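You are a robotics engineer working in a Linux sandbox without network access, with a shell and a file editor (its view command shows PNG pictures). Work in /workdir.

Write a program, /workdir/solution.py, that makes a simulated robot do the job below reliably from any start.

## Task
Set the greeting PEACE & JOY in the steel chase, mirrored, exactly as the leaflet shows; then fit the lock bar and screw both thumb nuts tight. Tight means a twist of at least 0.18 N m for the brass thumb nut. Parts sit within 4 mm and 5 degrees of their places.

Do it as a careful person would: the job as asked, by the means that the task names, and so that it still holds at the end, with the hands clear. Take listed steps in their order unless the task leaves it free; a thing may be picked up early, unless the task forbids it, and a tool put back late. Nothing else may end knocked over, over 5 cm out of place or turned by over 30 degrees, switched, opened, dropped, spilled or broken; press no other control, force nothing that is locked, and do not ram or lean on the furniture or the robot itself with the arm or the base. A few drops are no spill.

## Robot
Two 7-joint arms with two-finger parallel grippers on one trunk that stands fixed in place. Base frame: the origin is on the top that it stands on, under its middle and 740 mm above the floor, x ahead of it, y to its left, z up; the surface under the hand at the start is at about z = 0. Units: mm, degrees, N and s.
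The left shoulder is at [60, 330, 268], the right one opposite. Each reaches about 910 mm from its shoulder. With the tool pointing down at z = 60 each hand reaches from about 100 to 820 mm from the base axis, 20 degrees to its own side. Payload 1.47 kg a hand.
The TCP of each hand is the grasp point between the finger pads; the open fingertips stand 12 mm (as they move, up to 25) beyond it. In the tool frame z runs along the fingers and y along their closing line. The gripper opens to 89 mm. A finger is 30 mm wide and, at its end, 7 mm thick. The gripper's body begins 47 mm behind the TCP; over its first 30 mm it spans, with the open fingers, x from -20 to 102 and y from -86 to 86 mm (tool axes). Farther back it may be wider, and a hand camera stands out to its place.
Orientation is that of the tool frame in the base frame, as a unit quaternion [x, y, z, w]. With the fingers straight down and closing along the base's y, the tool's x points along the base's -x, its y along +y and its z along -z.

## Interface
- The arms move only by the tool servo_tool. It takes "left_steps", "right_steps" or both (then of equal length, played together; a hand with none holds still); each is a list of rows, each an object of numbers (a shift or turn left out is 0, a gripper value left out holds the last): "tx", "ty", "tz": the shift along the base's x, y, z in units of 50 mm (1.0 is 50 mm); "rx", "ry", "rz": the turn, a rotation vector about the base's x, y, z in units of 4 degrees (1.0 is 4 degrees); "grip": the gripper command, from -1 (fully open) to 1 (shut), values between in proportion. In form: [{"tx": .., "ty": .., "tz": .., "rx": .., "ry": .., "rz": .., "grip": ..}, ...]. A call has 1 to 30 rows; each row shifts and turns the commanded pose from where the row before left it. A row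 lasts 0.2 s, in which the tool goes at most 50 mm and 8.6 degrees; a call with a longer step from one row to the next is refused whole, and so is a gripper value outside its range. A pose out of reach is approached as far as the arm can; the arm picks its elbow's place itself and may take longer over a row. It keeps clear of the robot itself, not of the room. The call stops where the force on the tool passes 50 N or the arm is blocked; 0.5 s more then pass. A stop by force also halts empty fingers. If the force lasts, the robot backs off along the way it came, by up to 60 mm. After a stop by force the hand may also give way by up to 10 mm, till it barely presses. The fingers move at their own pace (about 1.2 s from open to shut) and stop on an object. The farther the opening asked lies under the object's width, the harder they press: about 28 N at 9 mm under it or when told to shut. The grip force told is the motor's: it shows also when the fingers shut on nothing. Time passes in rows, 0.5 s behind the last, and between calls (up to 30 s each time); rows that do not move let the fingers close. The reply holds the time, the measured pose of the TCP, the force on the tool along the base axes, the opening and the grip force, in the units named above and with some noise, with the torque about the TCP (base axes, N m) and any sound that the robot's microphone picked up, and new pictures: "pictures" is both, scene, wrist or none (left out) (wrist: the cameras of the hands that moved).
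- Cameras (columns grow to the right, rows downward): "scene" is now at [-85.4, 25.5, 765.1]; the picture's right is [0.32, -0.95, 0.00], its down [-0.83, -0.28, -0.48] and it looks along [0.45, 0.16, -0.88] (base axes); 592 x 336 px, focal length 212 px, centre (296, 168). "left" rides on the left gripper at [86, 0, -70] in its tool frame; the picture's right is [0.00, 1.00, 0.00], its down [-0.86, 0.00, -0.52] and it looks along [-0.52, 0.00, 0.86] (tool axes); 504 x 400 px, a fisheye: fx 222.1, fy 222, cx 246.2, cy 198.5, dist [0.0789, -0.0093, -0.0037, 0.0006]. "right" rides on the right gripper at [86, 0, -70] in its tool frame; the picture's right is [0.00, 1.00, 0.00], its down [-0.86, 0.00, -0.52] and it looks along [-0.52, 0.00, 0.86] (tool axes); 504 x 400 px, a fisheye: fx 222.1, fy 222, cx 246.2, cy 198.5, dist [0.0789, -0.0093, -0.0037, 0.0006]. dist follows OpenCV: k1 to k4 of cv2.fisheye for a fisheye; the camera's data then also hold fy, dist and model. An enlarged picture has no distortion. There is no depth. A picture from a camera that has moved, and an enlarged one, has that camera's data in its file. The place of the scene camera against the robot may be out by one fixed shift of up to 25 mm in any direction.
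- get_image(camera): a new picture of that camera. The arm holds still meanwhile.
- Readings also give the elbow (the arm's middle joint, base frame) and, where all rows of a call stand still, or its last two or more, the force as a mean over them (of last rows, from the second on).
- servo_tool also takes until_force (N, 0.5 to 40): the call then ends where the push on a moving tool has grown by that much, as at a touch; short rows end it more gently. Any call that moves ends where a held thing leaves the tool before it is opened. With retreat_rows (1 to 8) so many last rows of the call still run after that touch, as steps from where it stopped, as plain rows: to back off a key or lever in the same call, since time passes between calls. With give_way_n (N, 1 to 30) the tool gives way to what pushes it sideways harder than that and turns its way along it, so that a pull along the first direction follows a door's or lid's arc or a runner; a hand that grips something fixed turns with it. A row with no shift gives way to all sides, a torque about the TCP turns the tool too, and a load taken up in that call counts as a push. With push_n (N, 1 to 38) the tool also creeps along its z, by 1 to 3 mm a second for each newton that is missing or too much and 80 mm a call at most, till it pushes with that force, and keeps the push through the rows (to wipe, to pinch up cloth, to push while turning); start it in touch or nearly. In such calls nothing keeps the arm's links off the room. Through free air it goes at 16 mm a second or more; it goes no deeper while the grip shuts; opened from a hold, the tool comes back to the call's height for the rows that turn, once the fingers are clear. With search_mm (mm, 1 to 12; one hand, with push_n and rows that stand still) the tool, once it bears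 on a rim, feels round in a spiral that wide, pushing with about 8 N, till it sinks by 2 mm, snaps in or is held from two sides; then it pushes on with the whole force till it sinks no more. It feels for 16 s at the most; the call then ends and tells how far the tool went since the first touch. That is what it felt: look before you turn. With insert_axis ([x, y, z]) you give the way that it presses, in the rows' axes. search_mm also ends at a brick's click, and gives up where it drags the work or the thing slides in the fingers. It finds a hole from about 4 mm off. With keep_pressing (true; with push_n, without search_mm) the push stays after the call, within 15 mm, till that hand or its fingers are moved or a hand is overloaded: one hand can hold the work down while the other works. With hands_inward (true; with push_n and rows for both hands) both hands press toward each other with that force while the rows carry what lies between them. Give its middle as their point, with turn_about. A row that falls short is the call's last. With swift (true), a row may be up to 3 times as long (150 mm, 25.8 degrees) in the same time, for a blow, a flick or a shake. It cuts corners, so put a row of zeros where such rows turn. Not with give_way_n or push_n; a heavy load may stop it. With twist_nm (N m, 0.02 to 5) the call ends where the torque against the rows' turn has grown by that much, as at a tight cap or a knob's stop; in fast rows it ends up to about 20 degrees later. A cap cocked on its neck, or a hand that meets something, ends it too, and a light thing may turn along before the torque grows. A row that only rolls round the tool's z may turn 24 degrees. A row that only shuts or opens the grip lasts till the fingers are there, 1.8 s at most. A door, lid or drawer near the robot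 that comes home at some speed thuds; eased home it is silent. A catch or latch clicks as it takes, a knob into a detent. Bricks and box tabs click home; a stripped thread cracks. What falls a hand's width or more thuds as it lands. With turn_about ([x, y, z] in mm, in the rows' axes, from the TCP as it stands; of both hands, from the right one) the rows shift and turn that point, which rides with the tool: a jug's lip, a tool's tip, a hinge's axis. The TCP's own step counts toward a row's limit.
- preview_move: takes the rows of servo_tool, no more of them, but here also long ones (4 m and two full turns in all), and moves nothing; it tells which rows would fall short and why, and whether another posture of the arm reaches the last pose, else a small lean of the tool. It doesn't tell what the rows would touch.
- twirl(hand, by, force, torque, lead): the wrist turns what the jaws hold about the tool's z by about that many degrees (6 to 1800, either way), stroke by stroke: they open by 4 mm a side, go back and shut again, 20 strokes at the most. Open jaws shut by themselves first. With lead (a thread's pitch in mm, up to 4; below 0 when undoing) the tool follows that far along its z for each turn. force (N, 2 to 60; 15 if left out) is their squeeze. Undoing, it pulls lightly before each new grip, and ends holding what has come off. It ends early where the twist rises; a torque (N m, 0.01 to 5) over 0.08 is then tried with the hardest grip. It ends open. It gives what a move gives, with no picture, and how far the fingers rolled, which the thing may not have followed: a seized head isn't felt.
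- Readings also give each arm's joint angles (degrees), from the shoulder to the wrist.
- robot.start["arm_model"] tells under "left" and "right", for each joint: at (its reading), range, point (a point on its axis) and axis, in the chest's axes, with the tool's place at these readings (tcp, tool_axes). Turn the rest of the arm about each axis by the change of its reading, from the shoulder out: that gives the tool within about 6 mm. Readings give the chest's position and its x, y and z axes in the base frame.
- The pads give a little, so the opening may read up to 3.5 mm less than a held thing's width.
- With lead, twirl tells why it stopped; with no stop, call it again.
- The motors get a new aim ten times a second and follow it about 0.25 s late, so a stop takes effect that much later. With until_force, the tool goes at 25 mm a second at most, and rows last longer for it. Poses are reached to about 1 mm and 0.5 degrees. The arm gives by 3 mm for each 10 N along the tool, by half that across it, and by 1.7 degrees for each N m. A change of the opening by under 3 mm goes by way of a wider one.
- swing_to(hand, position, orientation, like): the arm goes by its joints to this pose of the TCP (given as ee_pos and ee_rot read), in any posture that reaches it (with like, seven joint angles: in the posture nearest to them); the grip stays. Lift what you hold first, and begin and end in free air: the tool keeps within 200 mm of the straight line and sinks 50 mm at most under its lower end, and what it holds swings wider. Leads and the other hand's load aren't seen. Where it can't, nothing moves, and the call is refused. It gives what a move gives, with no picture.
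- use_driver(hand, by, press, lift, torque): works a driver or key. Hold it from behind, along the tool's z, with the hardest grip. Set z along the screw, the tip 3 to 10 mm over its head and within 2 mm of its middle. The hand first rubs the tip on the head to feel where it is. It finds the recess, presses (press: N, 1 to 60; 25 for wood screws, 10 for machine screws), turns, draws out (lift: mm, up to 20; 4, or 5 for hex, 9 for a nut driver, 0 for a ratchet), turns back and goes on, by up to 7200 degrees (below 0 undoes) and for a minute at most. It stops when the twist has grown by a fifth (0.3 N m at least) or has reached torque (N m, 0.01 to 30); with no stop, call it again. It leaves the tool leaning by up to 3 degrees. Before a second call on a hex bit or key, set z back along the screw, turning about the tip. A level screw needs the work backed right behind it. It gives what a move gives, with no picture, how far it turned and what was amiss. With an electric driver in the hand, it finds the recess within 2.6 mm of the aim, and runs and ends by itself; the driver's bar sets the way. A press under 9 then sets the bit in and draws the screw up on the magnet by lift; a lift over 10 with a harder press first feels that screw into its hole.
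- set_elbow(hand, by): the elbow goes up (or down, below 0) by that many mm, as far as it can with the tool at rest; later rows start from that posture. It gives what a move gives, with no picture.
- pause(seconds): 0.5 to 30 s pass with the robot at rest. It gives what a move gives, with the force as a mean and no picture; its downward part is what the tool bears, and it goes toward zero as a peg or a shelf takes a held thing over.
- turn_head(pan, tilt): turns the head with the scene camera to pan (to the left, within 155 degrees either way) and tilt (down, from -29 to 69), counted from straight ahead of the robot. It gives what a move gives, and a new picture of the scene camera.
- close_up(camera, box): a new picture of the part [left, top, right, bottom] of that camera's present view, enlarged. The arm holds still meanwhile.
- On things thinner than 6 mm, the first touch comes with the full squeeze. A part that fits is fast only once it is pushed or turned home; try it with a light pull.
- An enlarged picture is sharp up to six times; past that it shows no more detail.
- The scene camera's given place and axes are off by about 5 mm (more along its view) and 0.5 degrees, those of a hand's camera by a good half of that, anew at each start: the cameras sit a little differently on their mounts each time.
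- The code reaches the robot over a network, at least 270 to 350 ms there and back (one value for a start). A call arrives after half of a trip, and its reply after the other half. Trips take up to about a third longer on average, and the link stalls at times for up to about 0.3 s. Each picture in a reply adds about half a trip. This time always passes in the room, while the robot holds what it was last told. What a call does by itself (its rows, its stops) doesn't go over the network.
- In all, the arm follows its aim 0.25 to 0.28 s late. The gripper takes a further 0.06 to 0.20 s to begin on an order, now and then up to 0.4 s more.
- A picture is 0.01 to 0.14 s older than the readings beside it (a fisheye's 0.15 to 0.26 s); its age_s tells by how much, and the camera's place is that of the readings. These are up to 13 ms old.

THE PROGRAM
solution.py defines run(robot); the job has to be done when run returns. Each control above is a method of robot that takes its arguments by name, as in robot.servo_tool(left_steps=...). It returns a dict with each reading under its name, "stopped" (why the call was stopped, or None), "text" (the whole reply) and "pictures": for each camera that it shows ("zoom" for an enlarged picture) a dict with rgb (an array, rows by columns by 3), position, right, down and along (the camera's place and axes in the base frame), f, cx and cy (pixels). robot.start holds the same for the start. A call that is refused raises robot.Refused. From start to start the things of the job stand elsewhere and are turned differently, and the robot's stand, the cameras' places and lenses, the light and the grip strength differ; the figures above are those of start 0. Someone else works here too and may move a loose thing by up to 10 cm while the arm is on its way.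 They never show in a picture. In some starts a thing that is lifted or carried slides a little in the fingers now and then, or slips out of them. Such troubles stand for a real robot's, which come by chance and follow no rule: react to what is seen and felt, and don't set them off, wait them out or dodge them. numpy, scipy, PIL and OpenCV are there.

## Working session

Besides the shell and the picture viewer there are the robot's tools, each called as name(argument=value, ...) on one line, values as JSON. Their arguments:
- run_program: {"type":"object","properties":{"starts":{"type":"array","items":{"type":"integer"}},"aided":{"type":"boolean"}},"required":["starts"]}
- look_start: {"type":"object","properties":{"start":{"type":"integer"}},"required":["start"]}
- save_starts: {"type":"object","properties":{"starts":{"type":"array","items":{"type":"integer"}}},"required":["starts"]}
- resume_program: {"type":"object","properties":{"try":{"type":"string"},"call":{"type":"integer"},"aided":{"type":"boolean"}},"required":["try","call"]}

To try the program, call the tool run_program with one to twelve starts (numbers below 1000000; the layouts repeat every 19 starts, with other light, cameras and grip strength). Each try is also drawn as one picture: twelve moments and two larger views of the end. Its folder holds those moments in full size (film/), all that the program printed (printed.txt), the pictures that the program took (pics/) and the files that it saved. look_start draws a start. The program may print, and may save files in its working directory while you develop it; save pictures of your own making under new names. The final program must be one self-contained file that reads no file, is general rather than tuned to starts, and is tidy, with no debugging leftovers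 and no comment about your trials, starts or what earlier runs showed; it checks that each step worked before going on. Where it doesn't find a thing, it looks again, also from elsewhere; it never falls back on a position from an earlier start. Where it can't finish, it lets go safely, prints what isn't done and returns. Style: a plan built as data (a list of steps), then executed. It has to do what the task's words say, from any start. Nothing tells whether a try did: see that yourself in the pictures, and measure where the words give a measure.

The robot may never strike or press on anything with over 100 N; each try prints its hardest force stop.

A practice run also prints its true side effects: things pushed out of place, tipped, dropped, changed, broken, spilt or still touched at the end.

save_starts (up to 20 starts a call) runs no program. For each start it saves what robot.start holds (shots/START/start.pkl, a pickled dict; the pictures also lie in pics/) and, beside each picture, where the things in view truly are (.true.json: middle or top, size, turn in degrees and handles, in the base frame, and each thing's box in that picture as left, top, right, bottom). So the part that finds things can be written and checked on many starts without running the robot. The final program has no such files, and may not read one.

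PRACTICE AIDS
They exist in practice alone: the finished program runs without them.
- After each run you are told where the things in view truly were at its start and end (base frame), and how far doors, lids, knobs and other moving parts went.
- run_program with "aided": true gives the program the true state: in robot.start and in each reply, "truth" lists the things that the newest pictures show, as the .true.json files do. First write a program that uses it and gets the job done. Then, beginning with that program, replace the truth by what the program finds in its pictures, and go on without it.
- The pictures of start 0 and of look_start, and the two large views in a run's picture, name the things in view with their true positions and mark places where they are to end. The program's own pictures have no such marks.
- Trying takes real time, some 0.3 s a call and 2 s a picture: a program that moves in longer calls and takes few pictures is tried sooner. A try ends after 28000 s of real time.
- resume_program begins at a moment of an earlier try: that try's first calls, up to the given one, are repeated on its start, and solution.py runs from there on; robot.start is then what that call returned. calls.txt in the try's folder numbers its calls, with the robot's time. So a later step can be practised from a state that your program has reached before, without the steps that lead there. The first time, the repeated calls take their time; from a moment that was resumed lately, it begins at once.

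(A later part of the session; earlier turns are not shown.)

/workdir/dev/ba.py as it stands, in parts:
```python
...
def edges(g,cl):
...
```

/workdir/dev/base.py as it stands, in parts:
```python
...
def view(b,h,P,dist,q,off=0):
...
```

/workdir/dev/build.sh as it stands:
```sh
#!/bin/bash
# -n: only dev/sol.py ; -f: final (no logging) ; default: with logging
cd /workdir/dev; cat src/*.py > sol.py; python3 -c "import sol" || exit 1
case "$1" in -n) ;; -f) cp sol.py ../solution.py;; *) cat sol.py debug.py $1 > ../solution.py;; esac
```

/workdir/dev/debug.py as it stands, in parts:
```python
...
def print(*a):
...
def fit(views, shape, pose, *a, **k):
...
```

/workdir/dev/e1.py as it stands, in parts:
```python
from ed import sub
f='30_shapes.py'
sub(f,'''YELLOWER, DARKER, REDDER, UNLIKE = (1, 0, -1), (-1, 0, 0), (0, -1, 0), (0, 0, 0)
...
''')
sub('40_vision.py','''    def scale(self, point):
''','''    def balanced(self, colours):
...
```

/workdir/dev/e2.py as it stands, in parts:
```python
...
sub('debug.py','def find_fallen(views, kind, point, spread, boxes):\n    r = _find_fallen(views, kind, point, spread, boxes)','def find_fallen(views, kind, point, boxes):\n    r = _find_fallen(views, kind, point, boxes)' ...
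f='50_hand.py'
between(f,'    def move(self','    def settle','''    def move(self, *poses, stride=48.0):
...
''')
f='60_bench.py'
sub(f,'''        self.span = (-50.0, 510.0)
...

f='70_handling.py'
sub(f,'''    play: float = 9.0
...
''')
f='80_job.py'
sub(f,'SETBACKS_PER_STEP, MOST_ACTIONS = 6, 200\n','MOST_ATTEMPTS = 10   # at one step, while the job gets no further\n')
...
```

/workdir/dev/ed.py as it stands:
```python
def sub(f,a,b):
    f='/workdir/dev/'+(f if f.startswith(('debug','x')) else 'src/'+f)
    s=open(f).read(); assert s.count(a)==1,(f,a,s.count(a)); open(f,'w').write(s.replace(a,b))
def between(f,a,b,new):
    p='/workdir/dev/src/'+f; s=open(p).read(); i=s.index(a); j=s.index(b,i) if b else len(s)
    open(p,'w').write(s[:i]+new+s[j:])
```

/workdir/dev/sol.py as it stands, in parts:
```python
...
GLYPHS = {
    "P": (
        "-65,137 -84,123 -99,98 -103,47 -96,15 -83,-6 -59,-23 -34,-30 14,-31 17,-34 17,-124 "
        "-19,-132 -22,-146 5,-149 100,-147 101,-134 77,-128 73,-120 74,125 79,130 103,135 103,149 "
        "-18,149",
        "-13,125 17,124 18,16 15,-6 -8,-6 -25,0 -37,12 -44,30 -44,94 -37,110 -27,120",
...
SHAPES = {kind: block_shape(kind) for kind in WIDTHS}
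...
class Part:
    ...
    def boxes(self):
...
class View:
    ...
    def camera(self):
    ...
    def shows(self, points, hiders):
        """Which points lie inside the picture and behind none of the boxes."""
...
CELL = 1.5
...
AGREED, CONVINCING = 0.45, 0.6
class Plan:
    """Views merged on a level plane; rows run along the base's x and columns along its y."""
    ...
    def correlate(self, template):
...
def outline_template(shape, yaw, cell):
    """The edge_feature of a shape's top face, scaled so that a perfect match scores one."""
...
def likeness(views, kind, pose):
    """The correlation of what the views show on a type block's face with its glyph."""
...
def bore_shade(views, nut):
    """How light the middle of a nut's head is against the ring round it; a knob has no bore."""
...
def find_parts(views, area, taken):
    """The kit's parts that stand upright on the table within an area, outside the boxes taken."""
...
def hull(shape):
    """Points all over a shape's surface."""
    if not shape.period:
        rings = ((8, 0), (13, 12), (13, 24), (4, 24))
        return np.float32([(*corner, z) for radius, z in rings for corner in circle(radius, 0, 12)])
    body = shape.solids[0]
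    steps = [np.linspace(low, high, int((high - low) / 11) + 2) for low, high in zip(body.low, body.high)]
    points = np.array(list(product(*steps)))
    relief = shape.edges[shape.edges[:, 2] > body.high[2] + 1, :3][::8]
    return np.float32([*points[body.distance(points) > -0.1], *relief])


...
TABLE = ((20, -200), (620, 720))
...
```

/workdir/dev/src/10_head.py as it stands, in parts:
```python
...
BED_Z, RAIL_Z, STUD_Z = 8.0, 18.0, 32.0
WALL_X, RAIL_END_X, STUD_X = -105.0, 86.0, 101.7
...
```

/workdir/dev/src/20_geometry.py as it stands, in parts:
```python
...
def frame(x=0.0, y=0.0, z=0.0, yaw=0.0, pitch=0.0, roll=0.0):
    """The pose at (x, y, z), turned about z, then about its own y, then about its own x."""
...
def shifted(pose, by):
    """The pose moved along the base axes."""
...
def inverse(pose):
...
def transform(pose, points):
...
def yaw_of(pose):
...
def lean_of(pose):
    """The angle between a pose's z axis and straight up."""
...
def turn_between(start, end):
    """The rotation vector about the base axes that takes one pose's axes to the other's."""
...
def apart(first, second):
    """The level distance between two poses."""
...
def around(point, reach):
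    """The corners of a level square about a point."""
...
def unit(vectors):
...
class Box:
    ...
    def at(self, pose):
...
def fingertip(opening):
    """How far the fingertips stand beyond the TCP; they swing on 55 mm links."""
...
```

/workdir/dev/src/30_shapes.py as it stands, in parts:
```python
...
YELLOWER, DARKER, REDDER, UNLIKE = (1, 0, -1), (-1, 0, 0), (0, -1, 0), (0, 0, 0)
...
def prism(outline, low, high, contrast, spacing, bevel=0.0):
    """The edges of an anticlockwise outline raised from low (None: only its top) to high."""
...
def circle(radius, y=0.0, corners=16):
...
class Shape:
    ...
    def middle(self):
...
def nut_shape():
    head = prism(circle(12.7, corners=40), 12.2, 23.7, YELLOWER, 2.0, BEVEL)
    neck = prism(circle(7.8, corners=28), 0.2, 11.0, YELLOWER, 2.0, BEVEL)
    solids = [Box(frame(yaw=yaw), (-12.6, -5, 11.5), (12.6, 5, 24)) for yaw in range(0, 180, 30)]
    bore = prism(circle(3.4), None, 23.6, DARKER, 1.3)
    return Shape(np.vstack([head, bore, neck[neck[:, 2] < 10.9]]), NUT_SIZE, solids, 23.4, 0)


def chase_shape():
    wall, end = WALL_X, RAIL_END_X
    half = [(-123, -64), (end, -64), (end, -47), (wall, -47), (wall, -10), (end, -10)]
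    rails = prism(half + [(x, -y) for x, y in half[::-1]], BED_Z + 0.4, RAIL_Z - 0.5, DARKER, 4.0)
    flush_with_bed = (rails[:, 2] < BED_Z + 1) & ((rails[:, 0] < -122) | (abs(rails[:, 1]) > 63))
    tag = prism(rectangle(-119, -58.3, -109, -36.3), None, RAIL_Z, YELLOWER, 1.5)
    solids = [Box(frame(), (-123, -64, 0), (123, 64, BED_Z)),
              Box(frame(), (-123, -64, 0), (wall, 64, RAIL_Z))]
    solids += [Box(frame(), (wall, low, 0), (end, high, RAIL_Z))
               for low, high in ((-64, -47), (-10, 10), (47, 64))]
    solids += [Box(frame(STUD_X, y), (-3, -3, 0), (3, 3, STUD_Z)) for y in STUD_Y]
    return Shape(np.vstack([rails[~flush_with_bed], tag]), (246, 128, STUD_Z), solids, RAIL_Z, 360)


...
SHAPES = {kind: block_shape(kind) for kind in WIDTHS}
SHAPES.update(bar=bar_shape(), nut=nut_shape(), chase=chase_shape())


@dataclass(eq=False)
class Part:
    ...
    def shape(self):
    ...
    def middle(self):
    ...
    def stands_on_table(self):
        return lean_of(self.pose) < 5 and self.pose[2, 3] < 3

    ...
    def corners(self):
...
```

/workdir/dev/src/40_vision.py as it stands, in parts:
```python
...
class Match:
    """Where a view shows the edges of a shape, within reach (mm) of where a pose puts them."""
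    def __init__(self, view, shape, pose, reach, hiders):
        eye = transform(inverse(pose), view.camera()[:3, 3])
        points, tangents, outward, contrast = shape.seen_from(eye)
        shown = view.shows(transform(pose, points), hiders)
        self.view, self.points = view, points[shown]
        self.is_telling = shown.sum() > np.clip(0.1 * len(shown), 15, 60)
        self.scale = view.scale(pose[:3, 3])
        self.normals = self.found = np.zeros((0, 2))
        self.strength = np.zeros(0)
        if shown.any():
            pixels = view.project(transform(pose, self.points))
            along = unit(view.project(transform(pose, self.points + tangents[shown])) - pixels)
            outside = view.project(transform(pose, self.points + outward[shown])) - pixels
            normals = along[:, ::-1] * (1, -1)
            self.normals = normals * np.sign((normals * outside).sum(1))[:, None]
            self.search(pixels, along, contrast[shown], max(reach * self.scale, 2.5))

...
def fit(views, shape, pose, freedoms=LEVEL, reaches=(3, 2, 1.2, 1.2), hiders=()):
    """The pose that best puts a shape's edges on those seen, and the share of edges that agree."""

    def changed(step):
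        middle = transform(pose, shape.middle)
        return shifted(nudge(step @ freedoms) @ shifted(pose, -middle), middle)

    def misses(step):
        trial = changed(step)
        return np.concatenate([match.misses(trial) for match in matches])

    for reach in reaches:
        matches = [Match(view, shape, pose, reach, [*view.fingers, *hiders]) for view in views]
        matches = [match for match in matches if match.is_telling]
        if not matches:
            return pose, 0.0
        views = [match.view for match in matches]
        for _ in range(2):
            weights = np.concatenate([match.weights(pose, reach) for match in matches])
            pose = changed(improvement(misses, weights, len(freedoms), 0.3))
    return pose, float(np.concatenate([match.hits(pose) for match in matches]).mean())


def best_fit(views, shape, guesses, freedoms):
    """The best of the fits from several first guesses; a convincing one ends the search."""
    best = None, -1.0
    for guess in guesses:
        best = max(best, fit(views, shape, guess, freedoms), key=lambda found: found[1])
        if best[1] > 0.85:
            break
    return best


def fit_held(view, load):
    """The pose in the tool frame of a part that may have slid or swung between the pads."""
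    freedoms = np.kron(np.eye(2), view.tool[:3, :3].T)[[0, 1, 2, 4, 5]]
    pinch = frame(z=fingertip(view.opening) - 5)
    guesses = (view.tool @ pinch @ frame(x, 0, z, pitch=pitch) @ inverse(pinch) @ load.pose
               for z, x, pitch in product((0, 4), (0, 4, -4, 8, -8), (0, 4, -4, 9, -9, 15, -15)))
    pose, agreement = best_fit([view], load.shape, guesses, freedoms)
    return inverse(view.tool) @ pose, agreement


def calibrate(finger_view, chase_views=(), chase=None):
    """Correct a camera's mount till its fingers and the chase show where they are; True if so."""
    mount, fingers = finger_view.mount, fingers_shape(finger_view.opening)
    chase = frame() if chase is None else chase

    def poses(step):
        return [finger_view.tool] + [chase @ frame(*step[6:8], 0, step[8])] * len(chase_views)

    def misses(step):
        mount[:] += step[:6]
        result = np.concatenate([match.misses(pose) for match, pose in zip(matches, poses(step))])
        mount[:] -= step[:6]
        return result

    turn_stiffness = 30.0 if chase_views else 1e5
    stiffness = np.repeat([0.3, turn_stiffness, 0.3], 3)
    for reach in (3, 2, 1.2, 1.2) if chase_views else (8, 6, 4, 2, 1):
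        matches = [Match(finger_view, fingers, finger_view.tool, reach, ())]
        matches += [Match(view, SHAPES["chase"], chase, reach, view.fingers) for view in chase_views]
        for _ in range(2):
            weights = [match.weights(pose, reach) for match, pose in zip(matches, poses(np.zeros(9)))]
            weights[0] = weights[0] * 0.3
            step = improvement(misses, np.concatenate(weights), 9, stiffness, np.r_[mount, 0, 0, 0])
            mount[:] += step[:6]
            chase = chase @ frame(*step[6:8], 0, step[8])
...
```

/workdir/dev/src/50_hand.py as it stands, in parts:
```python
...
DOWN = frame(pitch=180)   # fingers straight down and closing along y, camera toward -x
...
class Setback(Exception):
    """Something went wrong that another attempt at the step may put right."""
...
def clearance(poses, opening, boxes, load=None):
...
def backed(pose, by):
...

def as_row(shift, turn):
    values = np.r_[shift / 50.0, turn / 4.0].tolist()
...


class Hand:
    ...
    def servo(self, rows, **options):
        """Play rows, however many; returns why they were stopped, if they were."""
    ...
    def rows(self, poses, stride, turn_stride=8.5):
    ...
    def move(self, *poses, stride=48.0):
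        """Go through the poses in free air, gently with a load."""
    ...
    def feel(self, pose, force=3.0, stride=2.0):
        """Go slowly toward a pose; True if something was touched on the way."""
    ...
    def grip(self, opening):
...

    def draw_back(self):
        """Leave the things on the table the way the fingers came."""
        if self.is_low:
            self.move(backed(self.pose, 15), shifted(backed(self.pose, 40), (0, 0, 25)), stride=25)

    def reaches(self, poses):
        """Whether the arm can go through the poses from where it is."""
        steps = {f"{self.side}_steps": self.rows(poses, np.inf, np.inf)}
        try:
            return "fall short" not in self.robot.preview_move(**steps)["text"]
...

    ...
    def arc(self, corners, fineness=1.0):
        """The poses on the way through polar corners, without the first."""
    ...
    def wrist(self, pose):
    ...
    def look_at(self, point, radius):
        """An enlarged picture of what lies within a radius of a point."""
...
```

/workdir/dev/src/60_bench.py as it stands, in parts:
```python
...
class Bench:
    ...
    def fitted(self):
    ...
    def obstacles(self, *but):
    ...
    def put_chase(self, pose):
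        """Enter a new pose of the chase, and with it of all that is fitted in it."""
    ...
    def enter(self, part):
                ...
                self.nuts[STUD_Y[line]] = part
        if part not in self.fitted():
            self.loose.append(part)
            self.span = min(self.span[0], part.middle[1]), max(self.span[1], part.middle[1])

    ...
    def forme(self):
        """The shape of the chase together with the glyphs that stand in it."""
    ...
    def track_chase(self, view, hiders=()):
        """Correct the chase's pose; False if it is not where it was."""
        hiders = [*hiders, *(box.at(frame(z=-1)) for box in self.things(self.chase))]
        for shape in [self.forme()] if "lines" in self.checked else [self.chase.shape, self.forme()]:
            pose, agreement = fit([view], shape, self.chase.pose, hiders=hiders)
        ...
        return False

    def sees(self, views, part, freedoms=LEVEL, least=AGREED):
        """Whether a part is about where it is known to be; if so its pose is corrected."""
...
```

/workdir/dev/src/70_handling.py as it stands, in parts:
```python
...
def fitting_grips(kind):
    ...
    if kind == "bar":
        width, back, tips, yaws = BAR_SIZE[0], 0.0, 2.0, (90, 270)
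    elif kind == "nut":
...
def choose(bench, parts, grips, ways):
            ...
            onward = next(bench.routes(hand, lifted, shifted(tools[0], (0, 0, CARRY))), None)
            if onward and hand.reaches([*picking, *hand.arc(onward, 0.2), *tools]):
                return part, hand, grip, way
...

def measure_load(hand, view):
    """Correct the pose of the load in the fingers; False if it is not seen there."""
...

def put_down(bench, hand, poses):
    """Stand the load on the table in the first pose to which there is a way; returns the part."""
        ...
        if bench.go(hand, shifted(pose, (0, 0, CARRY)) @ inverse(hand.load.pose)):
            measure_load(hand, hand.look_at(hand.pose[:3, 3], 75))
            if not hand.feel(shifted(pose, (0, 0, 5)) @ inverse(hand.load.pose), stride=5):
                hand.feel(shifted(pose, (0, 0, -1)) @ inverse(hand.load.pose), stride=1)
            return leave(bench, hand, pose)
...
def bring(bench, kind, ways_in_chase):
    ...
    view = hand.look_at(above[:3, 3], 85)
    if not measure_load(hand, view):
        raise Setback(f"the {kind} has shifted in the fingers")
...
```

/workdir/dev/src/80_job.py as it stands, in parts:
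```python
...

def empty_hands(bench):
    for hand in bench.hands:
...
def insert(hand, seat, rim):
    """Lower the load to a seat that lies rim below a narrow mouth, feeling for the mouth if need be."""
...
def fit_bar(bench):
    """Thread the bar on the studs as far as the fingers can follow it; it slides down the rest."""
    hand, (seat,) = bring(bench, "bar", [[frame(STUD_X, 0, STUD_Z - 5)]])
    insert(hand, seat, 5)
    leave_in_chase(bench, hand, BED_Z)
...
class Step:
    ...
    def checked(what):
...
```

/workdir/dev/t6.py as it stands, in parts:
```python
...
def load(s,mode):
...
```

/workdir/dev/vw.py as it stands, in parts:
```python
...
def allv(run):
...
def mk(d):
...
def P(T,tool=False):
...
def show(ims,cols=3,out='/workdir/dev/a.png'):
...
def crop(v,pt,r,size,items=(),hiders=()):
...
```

View /workdir/dev/a.png

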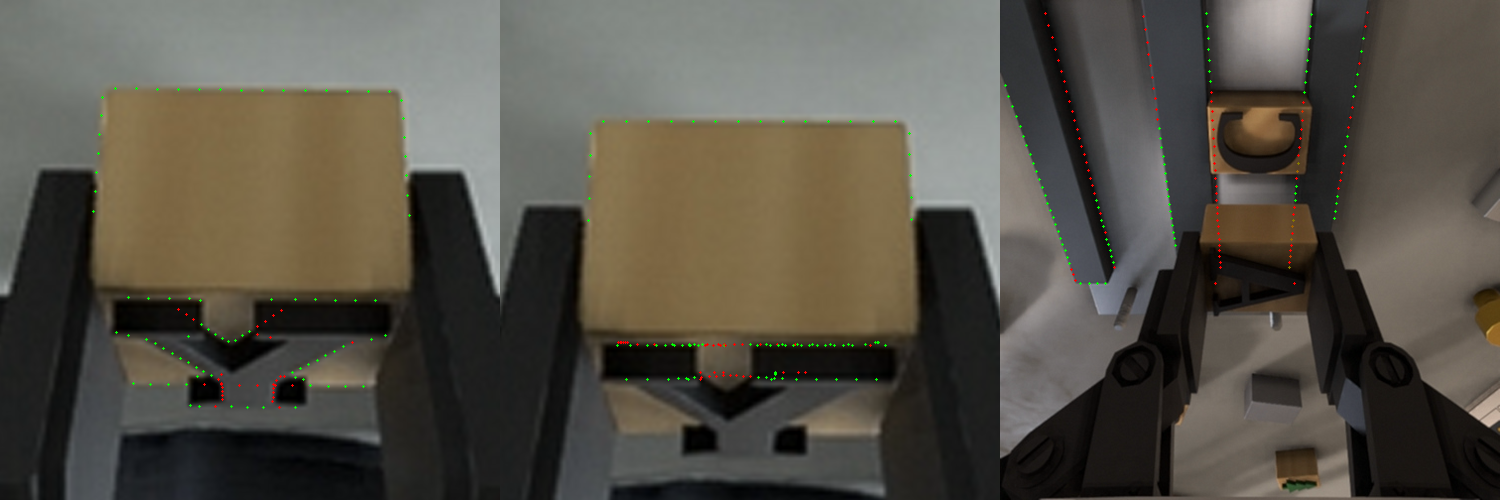

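```bash
cd /workdir/dev; cat > q2.py <<'E'
from vw import *
import re
base=SHAPES['chase']
e=base.edges.copy(); rail=(e[:,12]==-1)
b=e.copy(); b[rail,12:15]=0
top=rail&(e[:,2]>17)
c=e.copy(); c[top,12:15]=0; c[top,15]=1e-3
d_=b.copy(); d_[top,15]=1e-3
t=d_[top|~rail]
var=dict(a=base,b=replace(base,edges=b),c=replace(base,edges=c),d=replace(base,edges=d_),t=replace(base,edges=t))
for r in sorted(glob.glob('/workdir/runs/013*')+glob.glob('/workdir/runs/011*')+glob.glob('/workdir/runs/012*11')+glob.glob('/workdir/runs/010*5')):
    run=r.split('/')[-1]; res={k:[] for k in var}
    ds=[d for d in allv(run) if d['load'] and d['chase'] is not None and 'fitted' in d and abs(transform(inverse(d['chase']),d['tool'][:3,3])[1])<45 and abs(transform(inverse(d['chase']),d['tool'][:3,3])[0])<90]
    if not ds: continue
    for d in ds:
        v=mk(d); hid=Part(d['load'][0],v.tool@d['load'][1]).boxes()+[x.at(frame(z=-1)) for k,p in d['fitted'] for x in Part(k,p).boxes()]
        for k,s in var.items():
            p,a=fit([v],s,d['chase']@frame(0,1,0,.3),hiders=hid)
            p2,a2=fit([v],s,d['chase']@frame(5,9,0,4),hiders=hid)
            res[k].append((a,transform(inverse(p),v.tool[:3,3])[1],yaw_of(p),a2))
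    R={k:np.array(x) for k,x in res.items()}; med=np.median([x[:,1] for x in R.values()],0); my=np.median([x[:,2] for x in R.values()])
    print(run[-11:],len(ds),' | '.join('%s %.2f/%.2f f%.2f e%.1f y%.1f'%(k,x[:,0].min(),np.median(x[:,0]),x[:,3].max(),abs(x[:,1]-med).max(),abs(x[:,2]-my).max()) for k,x in R.items()))
E
python3 q2.py
```

```text
010_start5 14 a 0.69/0.91 f0.29 e0.2 y0.4 | b 0.74/0.85 f0.29 e0.2 y0.4 | c 0.00/0.69 f0.29 e1.5 y0.3 | d 0.00/0.68 f0.30 e1.5 y0.3 | t 0.57/0.74 f0.33 e0.4 y0.3
011_start2 14 a 0.63/0.82 f0.34 e0.2 y0.5 | b 0.61/0.80 f0.29 e0.2 y0.4 | c 0.00/0.66 f0.28 e1.4 y0.6 | d 0.00/0.67 f0.28 e1.4 y0.5 | t 0.53/0.76 f0.31 e0.3 y0.6
011_start3 14 a 0.65/0.91 f0.19 e0.1 y0.8 | b 0.66/0.88 f0.24 e0.1 y0.8 | c 0.62/0.76 f0.22 e0.0 y0.7 | d 0.62/0.75 f0.23 e0.1 y0.7 | t 0.57/0.75 f0.24 e0.1 y0.8
011_start6 14 a 0.81/0.88 f0.37 e0.1 y0.5 | b 0.78/0.91 f0.36 e0.1 y0.5 | c 0.61/0.78 f0.33 e0.0 y0.5 | d 0.62/0.78 f0.34 e0.1 y0.5 | t 0.56/0.77 f0.36 e0.1 y0.5
011_start7 12 a 0.68/0.85 f0.37 e0.1 y0.4 | b 0.72/0.82 f0.27 e0.1 y0.4 | c 0.64/0.70 f0.30 e0.1 y0.4 | d 0.63/0.70 f0.30 e0.1 y0.4 | t 0.57/0.70 f0.29 e0.1 y0.4
011_start8 14 a 0.74/0.89 f0.35 e0.2 y0.2 | b 0.64/0.87 f0.43 e0.1 y0.2 | c 0.00/0.75 f0.31 e1.7 y0.2 | d 0.00/0.75 f0.29 e1.7 y0.2 | t 0.41/0.74 f0.26 e0.2 y0.3
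011_start9 1 a 0.56/0.56 f0.22 e0.6 y0.3 | b 0.76/0.76 f0.23 e0.1 y0.0 | c 0.55/0.55 f0.23 e0.0 y0.1 | d 0.54/0.54 f0.22 e0.0 y0.0 | t 0.53/0.53 f0.18 e0.3 y0.0
013_start13 14 a 0.67/0.88 f0.29 e0.2 y0.3 | b 0.66/0.82 f0.33 e0.1 y0.3 | c 0.00/0.64 f0.27 e1.6 y0.3 | d 0.00/0.64 f0.41 e1.6 y0.3 | t 0.46/0.66 f0.32 e0.3 y0.5
013_start14 14 a 0.68/0.88 f0.25 e0.2 y0.7 | b 0.68/0.85 f0.28 e0.1 y0.7 | c 0.57/0.78 f0.26 e0.0 y0.6 | d 0.57/0.78 f0.27 e0.0 y0.6 | t 0.35/0.76 f0.25 e0.1 y0.7
013_start16 12 a 0.85/0.97 f0.21 e0.1 y0.2 | b 0.86/0.97 f0.27 e0.1 y0.2 | c 0.65/0.76 f0.23 e0.1 y0.2 | d 0.62/0.75 f0.23 e0.1 y0.2 | t 0.59/0.68 f0.24 e0.1 y0.3
013_start9 12 a 0.49/0.64 f0.29 e0.6 y0.6 | b 0.49/0.74 f0.29 e0.2 y0.4 | c 0.44/0.51 f0.30 e0.1 y0.3 | d 0.44/0.50 f0.29 e0.0 y0.3 | t 0.49/0.56 f0.33 e0.4 y0.6
```

```bash
cd /workdir/dev; cat > e3.py <<'E'
from ed import *
sub('30_shapes.py','NUT_SIZE, solids, 23.4, 0)','NUT_SIZE, solids, 23.7, 0)')
sub('30_shapes.py','RAIL_Z - 0.5, DARKER, 4.0)','RAIL_Z - 0.5, contrast, 4.0)')
sub('30_shapes.py','def chase_shape():','def chase_shape(contrast=DARKER):')
sub('30_shapes.py','''chase=chase_shape())
''','''chase=chase_shape())
SHADED_CHASE = chase_shape(UNLIKE)   # in a shadow the bed may be darker than the rails
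''')
f='40_vision.py'
between(f,'def best_fit(','def calibrate(','''def fit_held(view, load):
    """The pose in the tool frame of a part that may have slid or swung between the pads.

    Of fits that agree about equally well, the one with the smallest change is believed.
    """
    freedoms = np.kron(np.eye(2), view.tool[:3, :3].T)[[0, 1, 2, 4, 5]]
    pinch, gripped = view.tool @ frame(z=fingertip(view.opening) - 5), view.tool @ load.pose
    best_score, best = -np.inf, None
    for z, x, pitch in product((0, 4), (0, 4, -4, 8, -8), (0, 4, -4, 9, -9, 15, -15)):
        guess = pinch @ frame(x, 0, z, pitch=pitch) @ inverse(pinch) @ gripped
        pose, agreement = fit([view], load.shape, guess, freedoms)
        change = np.r_[pose[:3, 3] - gripped[:3, 3], turn_between(gripped, pose)]
        score = agreement - 0.01 * np.linalg.norm(change)
        if score > best_score:
            best_score, best = score, (inverse(view.tool) @ pose, agreement)
        if score > 0.8:
            break
    return best


''')
sub(f,'''    for reach in reaches:
        matches = [Match(view, shape''','''    if not shape.period:
        spin = np.r_[0, 0, 0, pose[:3, 2]]
        freedoms = freedoms - np.outer(freedoms @ spin, spin)
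    for reach in reaches:
        matches = [Match(view, shape''')
f='60_bench.py'
between(f,'        for shape in [self.forme()] if','    def sees(','''        shapes = [self.forme()] + ([] if "lines" in self.checked else [self.chase.shape, SHADED_CHASE])
        pose, agreement = max((fit([view], shape, self.chase.pose, hiders=hiders) for shape in shapes),
                              key=lambda found: found[1])
        if agreement > AGREED:
            self.put_chase(pose)
        return agreement > AGREED or (agreement > 0.33 and apart(pose, self.chase.pose) < 1.5)

''')
sub(f,'''        if part not in self.fitted():
            self.loose''','''        elif part.stands_on_table:
            part.pose = frame(*part.middle[:2], 0, yaw_of(part.pose))
        if part not in self.fitted():
            self.loose''')
sub(f,'''        elif part.stands_on_table:
            part.pose = frame(*part.middle[:2], 0, yaw_of(part.pose))
''','''        if part.stands_on_table:
            part.pose = frame(*part.middle[:2], 0, yaw_of(part.pose))
''')
sub('30_shapes.py','return lean_of(self.pose) < 5 and self.pose[2, 3] < 3','return self.corners()[::2, 2].max() < 3.5')
f='70_handling.py'
sub(f,'BAR_SIZE[0], 0.0, 2.0, (90, 270)','BAR_SIZE[0], 0.0, 4.5, (90, 270)')
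sub(f,'''            if onward and hand.reaches([*picking, *hand.arc(onward, 0.2), *tools]):''','''            if onward and hand.reaches([*picking, *hand.arc(onward, 0.2), *tools, *way_back(tools[-1])]):''')
sub(f,'''            measure_load(hand, hand.look_at(hand.pose[:3, 3], 75))
            if not hand.feel(shifted(pose, (0, 0, 5)) @ inverse(hand.load.pose), stride=5):
''','''            hand.move(shifted(pose, (0, 0, 20)) @ inverse(hand.load.pose), stride=10)
            if not hand.feel(shifted(pose, (0, 0, 5)) @ inverse(hand.load.pose), stride=2.5):
''')
between(f,'def measure_load(','def put_down(','')
between(f,'    if not measure_load(hand, view):','def empty_hand','''    held, agreement = fit_held(view, hand.load)
    if agreement < AGREED:
        raise Setback(f"the {kind} has shifted in the fingers")
    hand.load.pose = held
    if not bench.track_chase(view, Part(kind, view.tool @ held).boxes()):
        bench.checked.discard("chase")
        raise Setback("the chase is not where it was")
    tools = [bench.chase.pose @ pose @ inverse(held) for pose in way]
    too_low = max((way[0] @ grip.pose)[2, 3] - tools[0][2, 3], 0)
    tools = [shifted(tool, (0, 0, too_low)) for tool in tools]
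    if lean_of(tools[0] @ DOWN) > 6 or too_low > 3.5 or clearance(tools[:1], grip.width, bench.obstacles()) < -1.5:
        raise Setback(f"the {kind} has slid too far in the fingers")
    return hand, tools


''')
f='50_hand.py'
sub(f,'''def as_row(''','''def way_back(pose):
    """The poses by which the fingers leave the things on the table: the way they came, then up."""
    return backed(pose, 15), shifted(backed(pose, 40), (0, 0, 25))


def as_row(''')
between(f,'    def draw_back(','    def reaches(','''    def draw_back(self):
        """Take the fingers up; toward the arm's own base where the other arm is in the way."""
        if self.is_low:
            clear, above = way_back(self.pose)
            self.servo(self.rows([clear, above], 25))
            if self.is_low:
                self.move(shifted(above, (*-25 * unit(self.wrist(above)), 0)), stride=25)

''')
sub('80_job.py','''[[frame(STUD_X, 0, STUD_Z - 5)]])
    insert(hand, seat, 5)''','''[[frame(STUD_X, 0, STUD_Z - 7.5)]])
    insert(hand, seat, 7.5)''')
E
python3 e3.py; ./build.sh; grep -n "left the tool" src/*.py | head
```

```text
src/50_hand.py:117:        if "left the tool" in stopped and not self.load:
```

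```bash
cd /workdir/dev; cat > e4.py <<'E'
from ed import *
between('50_hand.py','            self.servo(self.rows([clear, above], 25))','    def reaches(','''            if not self.reaches([clear, above]):
                above = shifted(above, (*-25 * unit(self.wrist(above)), 0))
            self.move(clear, above, stride=25)

''')
E
python3 e4.py; ./build.sh; cat > surv.py <<'E'
from vw import *
import sys
for r in sorted(sum([glob.glob('/workdir/runs/'+p) for p in sys.argv[1:]],[])):
    run=r.split('/')[-1]; ds=allv(run); vs=[mk(d) for d in ds[:13] if d['f']<600]
    ch=[d['chase'] for d in ds if d['chase'] is not None][0]
    parts=find_parts(vs,TABLE,Part('chase',ch).boxes())
    ag={}
    for p in parts:
        hid=[b for q in parts if q is not p for b in q.boxes()]+Part('chase',ch).boxes()
        k=p.kind if p.kind not in GLYPHS else 'type'
        ag.setdefault(k,[]).append(fit(vs,p.shape,p.pose,hiders=hid)[1])
    print(run,len(vs),len(parts),{k:(len(v),round(min(v),2)) for k,v in ag.items()},'like %.2f'%min(likeness(vs,p.kind,p.pose) for p in parts if p.kind in GLYPHS), 'bore',[round(float(bore_shade(vs,p)),2) for p in parts if p.kind=='nut'])
E
python3 surv.py '013*' '012*'
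```

```text
012_start10 11 17 {'bar': (1, 0.95), 'nut': (2, 0.74), 'type': (12, 0.84), 'spacer': (2, 0.74)} like 0.88 bore [0.28, 0.31]
012_start11 11 16 {'bar': (1, 0.96), 'nut': (2, 0.74), 'type': (12, 0.78), 'spacer': (1, 0.55)} like 0.84 bore [0.3, 0.32]
012_start12 11 17 {'bar': (1, 0.83), 'nut': (2, 0.64), 'type': (12, 0.77), 'spacer': (2, 0.54)} like 0.87 bore [0.25, 0.19]
013_start13 11 17 {'bar': (1, 0.98), 'nut': (2, 0.8), 'type': (12, 0.9), 'spacer': (2, 0.7)} like 0.81 bore [0.29, 0.26]
013_start14 11 17 {'bar': (1, 0.96), 'nut': (2, 0.7), 'type': (12, 0.77), 'spacer': (2, 0.57)} like 0.87 bore [0.18, 0.33]
013_start16 11 17 {'bar': (1, 0.77), 'nut': (2, 0.49), 'type': (12, 0.76), 'spacer': (2, 0.59)} like 0.87 bore [0.47, 0.19]
013_start9 11 17 {'bar': (1, 0.9), 'nut': (2, 0.71), 'type': (12, 0.66), 'spacer': (2, 0.66)} like 0.69 bore [0.33, 0.33]
```

```bash
cd /workdir/dev; cat > q2.py <<'E'
from vw import *
ims=[]
run='012_start11'; ds=allv(run); vs=[mk(d) for d in ds[:13] if d['f']<600]
d=[d for d in ds if d['load']][0]
def add(k,p):
    p,a=fit(vs,SHAPES[k],p); print(k,P(p),a)
    good=sorted([v for v in vs if v.shows(Part(k,p).corners(),v.fingers).all()],key=lambda v:apart(v.camera(),p))[:3]
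    for v in good: ims.append(crop(v,Part(k,p).middle,35,240,[(k,p)])); ims.append(crop(v,Part(k,p).middle,35,240))
    while len(ims)%6: ims.append(ims[0]*0)
    plan=Plan(vs,around(p[:3,3],30),SHAPES[k].face,CELL,edge_feature); print(plan.correlate(outline_template(SHAPES[k],yaw_of(p),CELL)).max())
    print(cv2.blur(Plan(vs,around(p[:3,3],30),21,CELL,ink_feature).image[...,1],(13,13))[20,20])
for k,p in d['loose']:
    if k=='spacer': add(k,p)
run='013_start16'; ds=allv(run); vs=[mk(d) for d in ds[:13] if d['f']<600]
add('nut',frame(363,151.5))
show(ims,6)
E
python3 q2.py
```

```text
spacer (344.8 443.5 0.0|-108.5 0.0 0.0) 0.551063571234248
0.8673154
-0.030184338
spacer (351.1 64.8 0.0|-81.3 0.0 0.0) 0.45235229792747134
0.8414547
-0.036461744
nut (365.0 149.6 0.0|0.0 0.0 0.0) 0.4895397489539749
0.9505533
0.3231309
```

View /workdir/dev/a.png

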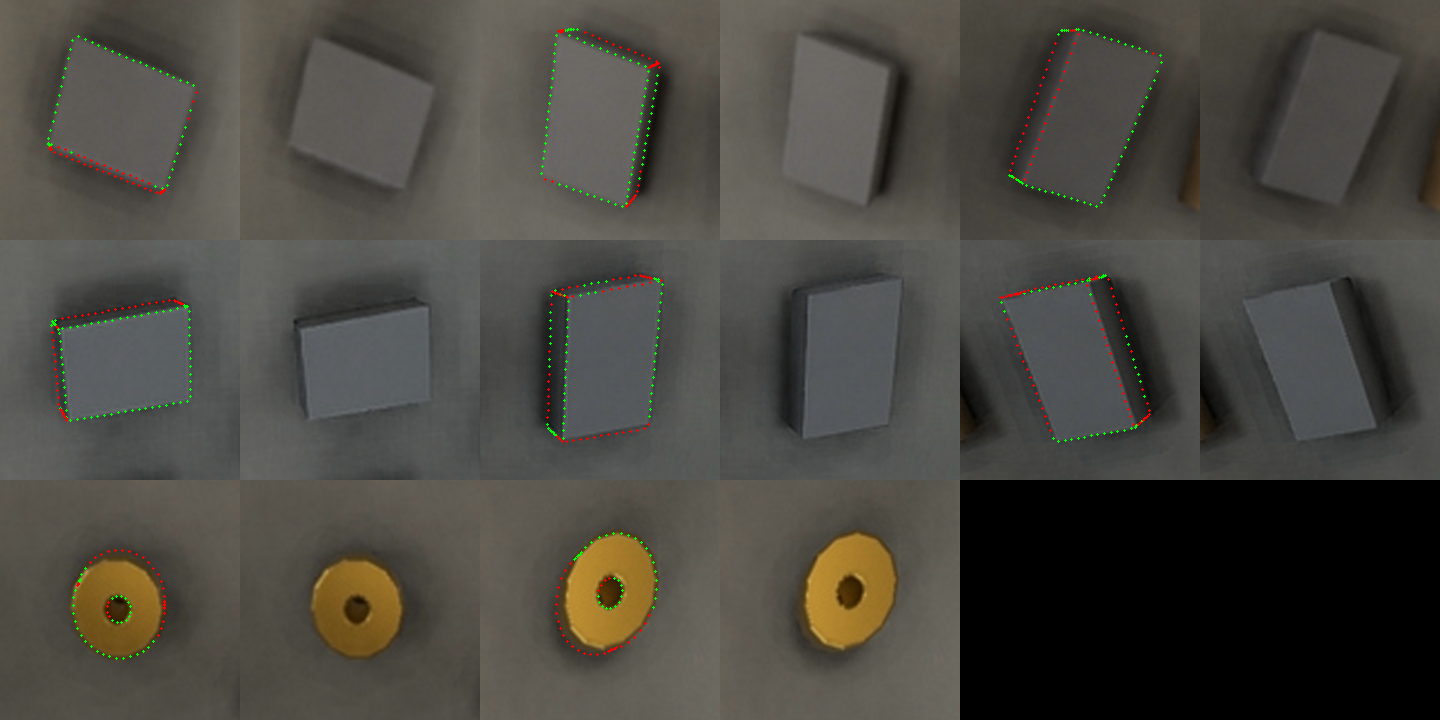

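```bash
cd /workdir/dev; cat > e5.py <<'E'
from ed import *
sub('40_vision.py','''        shown = view.shows(transform(pose, points), hiders)
''','''        shown = view.shows(transform(pose, points), hiders)
        shown &= contrast.any(1) | (transform(pose, points)[:, 2] > 7)   # grey is lost in its own shadow
''')
sub('30_shapes.py','''    bore = prism(circle(3.4), None, 23.6, DARKER, 1.3)
    return Shape(np.vstack([head, bore, neck''','''    rim = prism(circle(12.6, corners=40), None, 23.7, YELLOWER, 2.0)
    bore = prism(circle(3.4), None, 23.7, DARKER, 0.7)
    return Shape(np.vstack([head, rim, bore, neck''')
E
cat > marg.py <<'E'
from vw import *
import sys,re
res={}
for r in sorted(sum([glob.glob('/workdir/runs/'+p) for p in sys.argv[1:]],[])):
    run=r.split('/')[-1]; ds={d['n']:d for d in allv(run)}
    for m in re.finditer(r"v(\d+) (?:sees|confirm) \['(spacer|nut|bar)'\] \((.*?)\|(.*?)\) d .*? a ([\d.]+)",open(r+'/out.txt').read()):
        n=int(m[1]); d=ds[n]
        if d['f']<600 or 'fitted' not in d or float(m[5])<.3: continue
        p=frame(*map(float,(m[3]+' '+m[4]).split())); k=m[2]; v=mk(d)
        hid=Part('chase',d['chase']).boxes()+[b for kk,q in d['fitted']+d['loose'] if np.linalg.norm((q-p)[:3,3])>8 for b in Part(kk,q).boxes()]
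        q,a=fit([v],SHAPES[k],p@frame(.5,.5),hiders=hid)
        res.setdefault(k,[]).append((round(a,2),float(m[5]),round(apart(p,q),1),run[:3]+run[9:],n))
    for d in ds.values():
        if d['load'] and d['load'][0] in('nut','spacer','bar'):
            p,a=fit_held(mk(d),Part(*d['load'])); res.setdefault('held '+d['load'][0],[]).append((round(a,2),round(lean_of(inverse(p)@d['load'][1]),1),round(float(np.linalg.norm((p-d['load'][1])[:3,3])),1),run[:3]+run[9:],d['n']))
for k,v in res.items(): print(k,len(v),'med',np.median([x[0] for x in v]),'maxd',max(x[2] for x in v),sorted(v)[:4])
E
python3 marg.py '013*' '011*'; python3 e5.py; ./build.sh;  python3 marg.py '013*' '011*'; python3 surv.py '013*' '012*'
```

```text
spacer 32 med 0.915 maxd 0.4 [(0.72, 0.72, 0.0, '01314', 606), (0.77, 0.77, 0.0, '01316', 360), (0.8, 0.76, 0.4, '0116', 456), (0.8, 0.82, 0.2, '0112', 275)]
nut 58 med 0.925 maxd 0.2 [(0.71, 0.68, 0.1, '01314', 139), (0.76, 0.84, 0.0, '01314', 154), (0.81, 0.85, 0.0, '01314', 643), (0.84, 0.81, 0.0, '0118', 567)]
held spacer 16 med 0.95 maxd 2.6 [(0.81, 0.1, 2.6, '0117', 489), (0.88, 0.3, 2.0, '01314', 397), (0.9, 0.5, 0.7, '01316', 369), (0.92, 0.7, 1.9, '0112', 284)]
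held bar 9 med 0.84 maxd 1.4 [(0.68, 0.3, 1.0, '0117', 520), (0.77, 0.5, 0.4, '01313', 635), (0.79, 0.5, 0.6, '01313', 639), (0.82, 0.1, 1.3, '01314', 626)]
held nut 13 med 0.91 maxd 2.8 [(0.86, 0.1, 2.3, '0117', 589), (0.87, 0.3, 1.9, '0112', 505), (0.87, 0.9, 2.8, '01314', 149), (0.88, 0.3, 2.8, '0118', 538)]
spacer 32 med 0.93 maxd 0.4 [(0.72, 0.72, 0.0, '01314', 606), (0.76, 0.82, 0.2, '0112', 275), (0.8, 0.76, 0.4, '0116', 456), (0.8, 0.77, 0.0, '01316', 360)]
nut 58 med 0.905 maxd 0.3 [(0.71, 0.68, 0.3, '01314', 139), (0.82, 0.89, 0.1, '0113', 596), (0.84, 0.84, 0.0, '01313', 680), (0.84, 0.84, 0.1, '01314', 154)]
held spacer 16 med 0.95 maxd 2.6 [(0.81, 0.1, 2.6, '0117', 489), (0.88, 0.3, 2.0, '01314', 397), (0.9, 0.5, 0.7, '01316', 369), (0.92, 0.7, 1.9, '0112', 284)]
held bar 9 med 0.84 maxd 1.4 [(0.68, 0.3, 1.0, '0117', 520), (0.77, 0.5, 0.4, '01313', 635), (0.79, 0.5, 0.6, '01313', 639), (0.82, 0.1, 1.3, '01314', 626)]
held nut 13 med 0.86 maxd 2.7 [(0.78, 0.8, 2.2, '0117', 589), (0.84, 0.5, 2.7, '0117', 550), (0.84, 2.9, 2.6, '01313', 689), (0.85, 1.6, 1.8, '0112', 505)]
012_start10 11 17 {'bar': (1, 0.95), 'nut': (2, 0.81), 'type': (12, 0.84), 'spacer': (2, 0.77)} like 0.88 bore [0.28, 0.31]
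012_start11 11 17 {'bar': (1, 0.96), 'nut': (2, 0.81), 'type': (12, 0.78), 'spacer': (2, 0.54)} like 0.84 bore [0.3, 0.32]
012_start12 11 17 {'bar': (1, 0.83), 'nut': (2, 0.63), 'type': (12, 0.77), 'spacer': (2, 0.6)} like 0.87 bore [0.25, 0.2]
013_start13 11 17 {'bar': (1, 0.98), 'nut': (2, 0.86), 'type': (12, 0.9), 'spacer': (2, 0.72)} like 0.81 bore [0.29, 0.26]
013_start14 11 17 {'bar': (1, 0.96), 'nut': (2, 0.83), 'type': (12, 0.77), 'spacer': (2, 0.74)} like 0.87 bore [0.18, 0.33]
013_start16 11 17 {'bar': (1, 0.77), 'nut': (2, 0.54), 'type': (12, 0.76), 'spacer': (2, 0.7)} like 0.87 bore [0.47, 0.19]
013_start9 11 17 {'bar': (1, 0.9), 'nut': (2, 0.77), 'type': (12, 0.66), 'spacer': (2, 0.77)} like 0.69 bore [0.33, 0.33]
```

```bash
cd /workdir/dev; cat > e6.py <<'E'
from ed import *
sub('30_shapes.py','''    rim = prism(circle(12.6, corners=40), None, 23.7, YELLOWER, 2.0)
    bore = prism(circle(3.4), None, 23.7, DARKER, 0.7)
    return Shape(np.vstack([head, rim, bore, neck''','''    bore = prism(circle(3.4), None, 23.7, DARKER, 1.3)
    return Shape(np.vstack([head, bore, neck''')
E
python3 e6.py; ./build.sh
```

```text
(no output)
```

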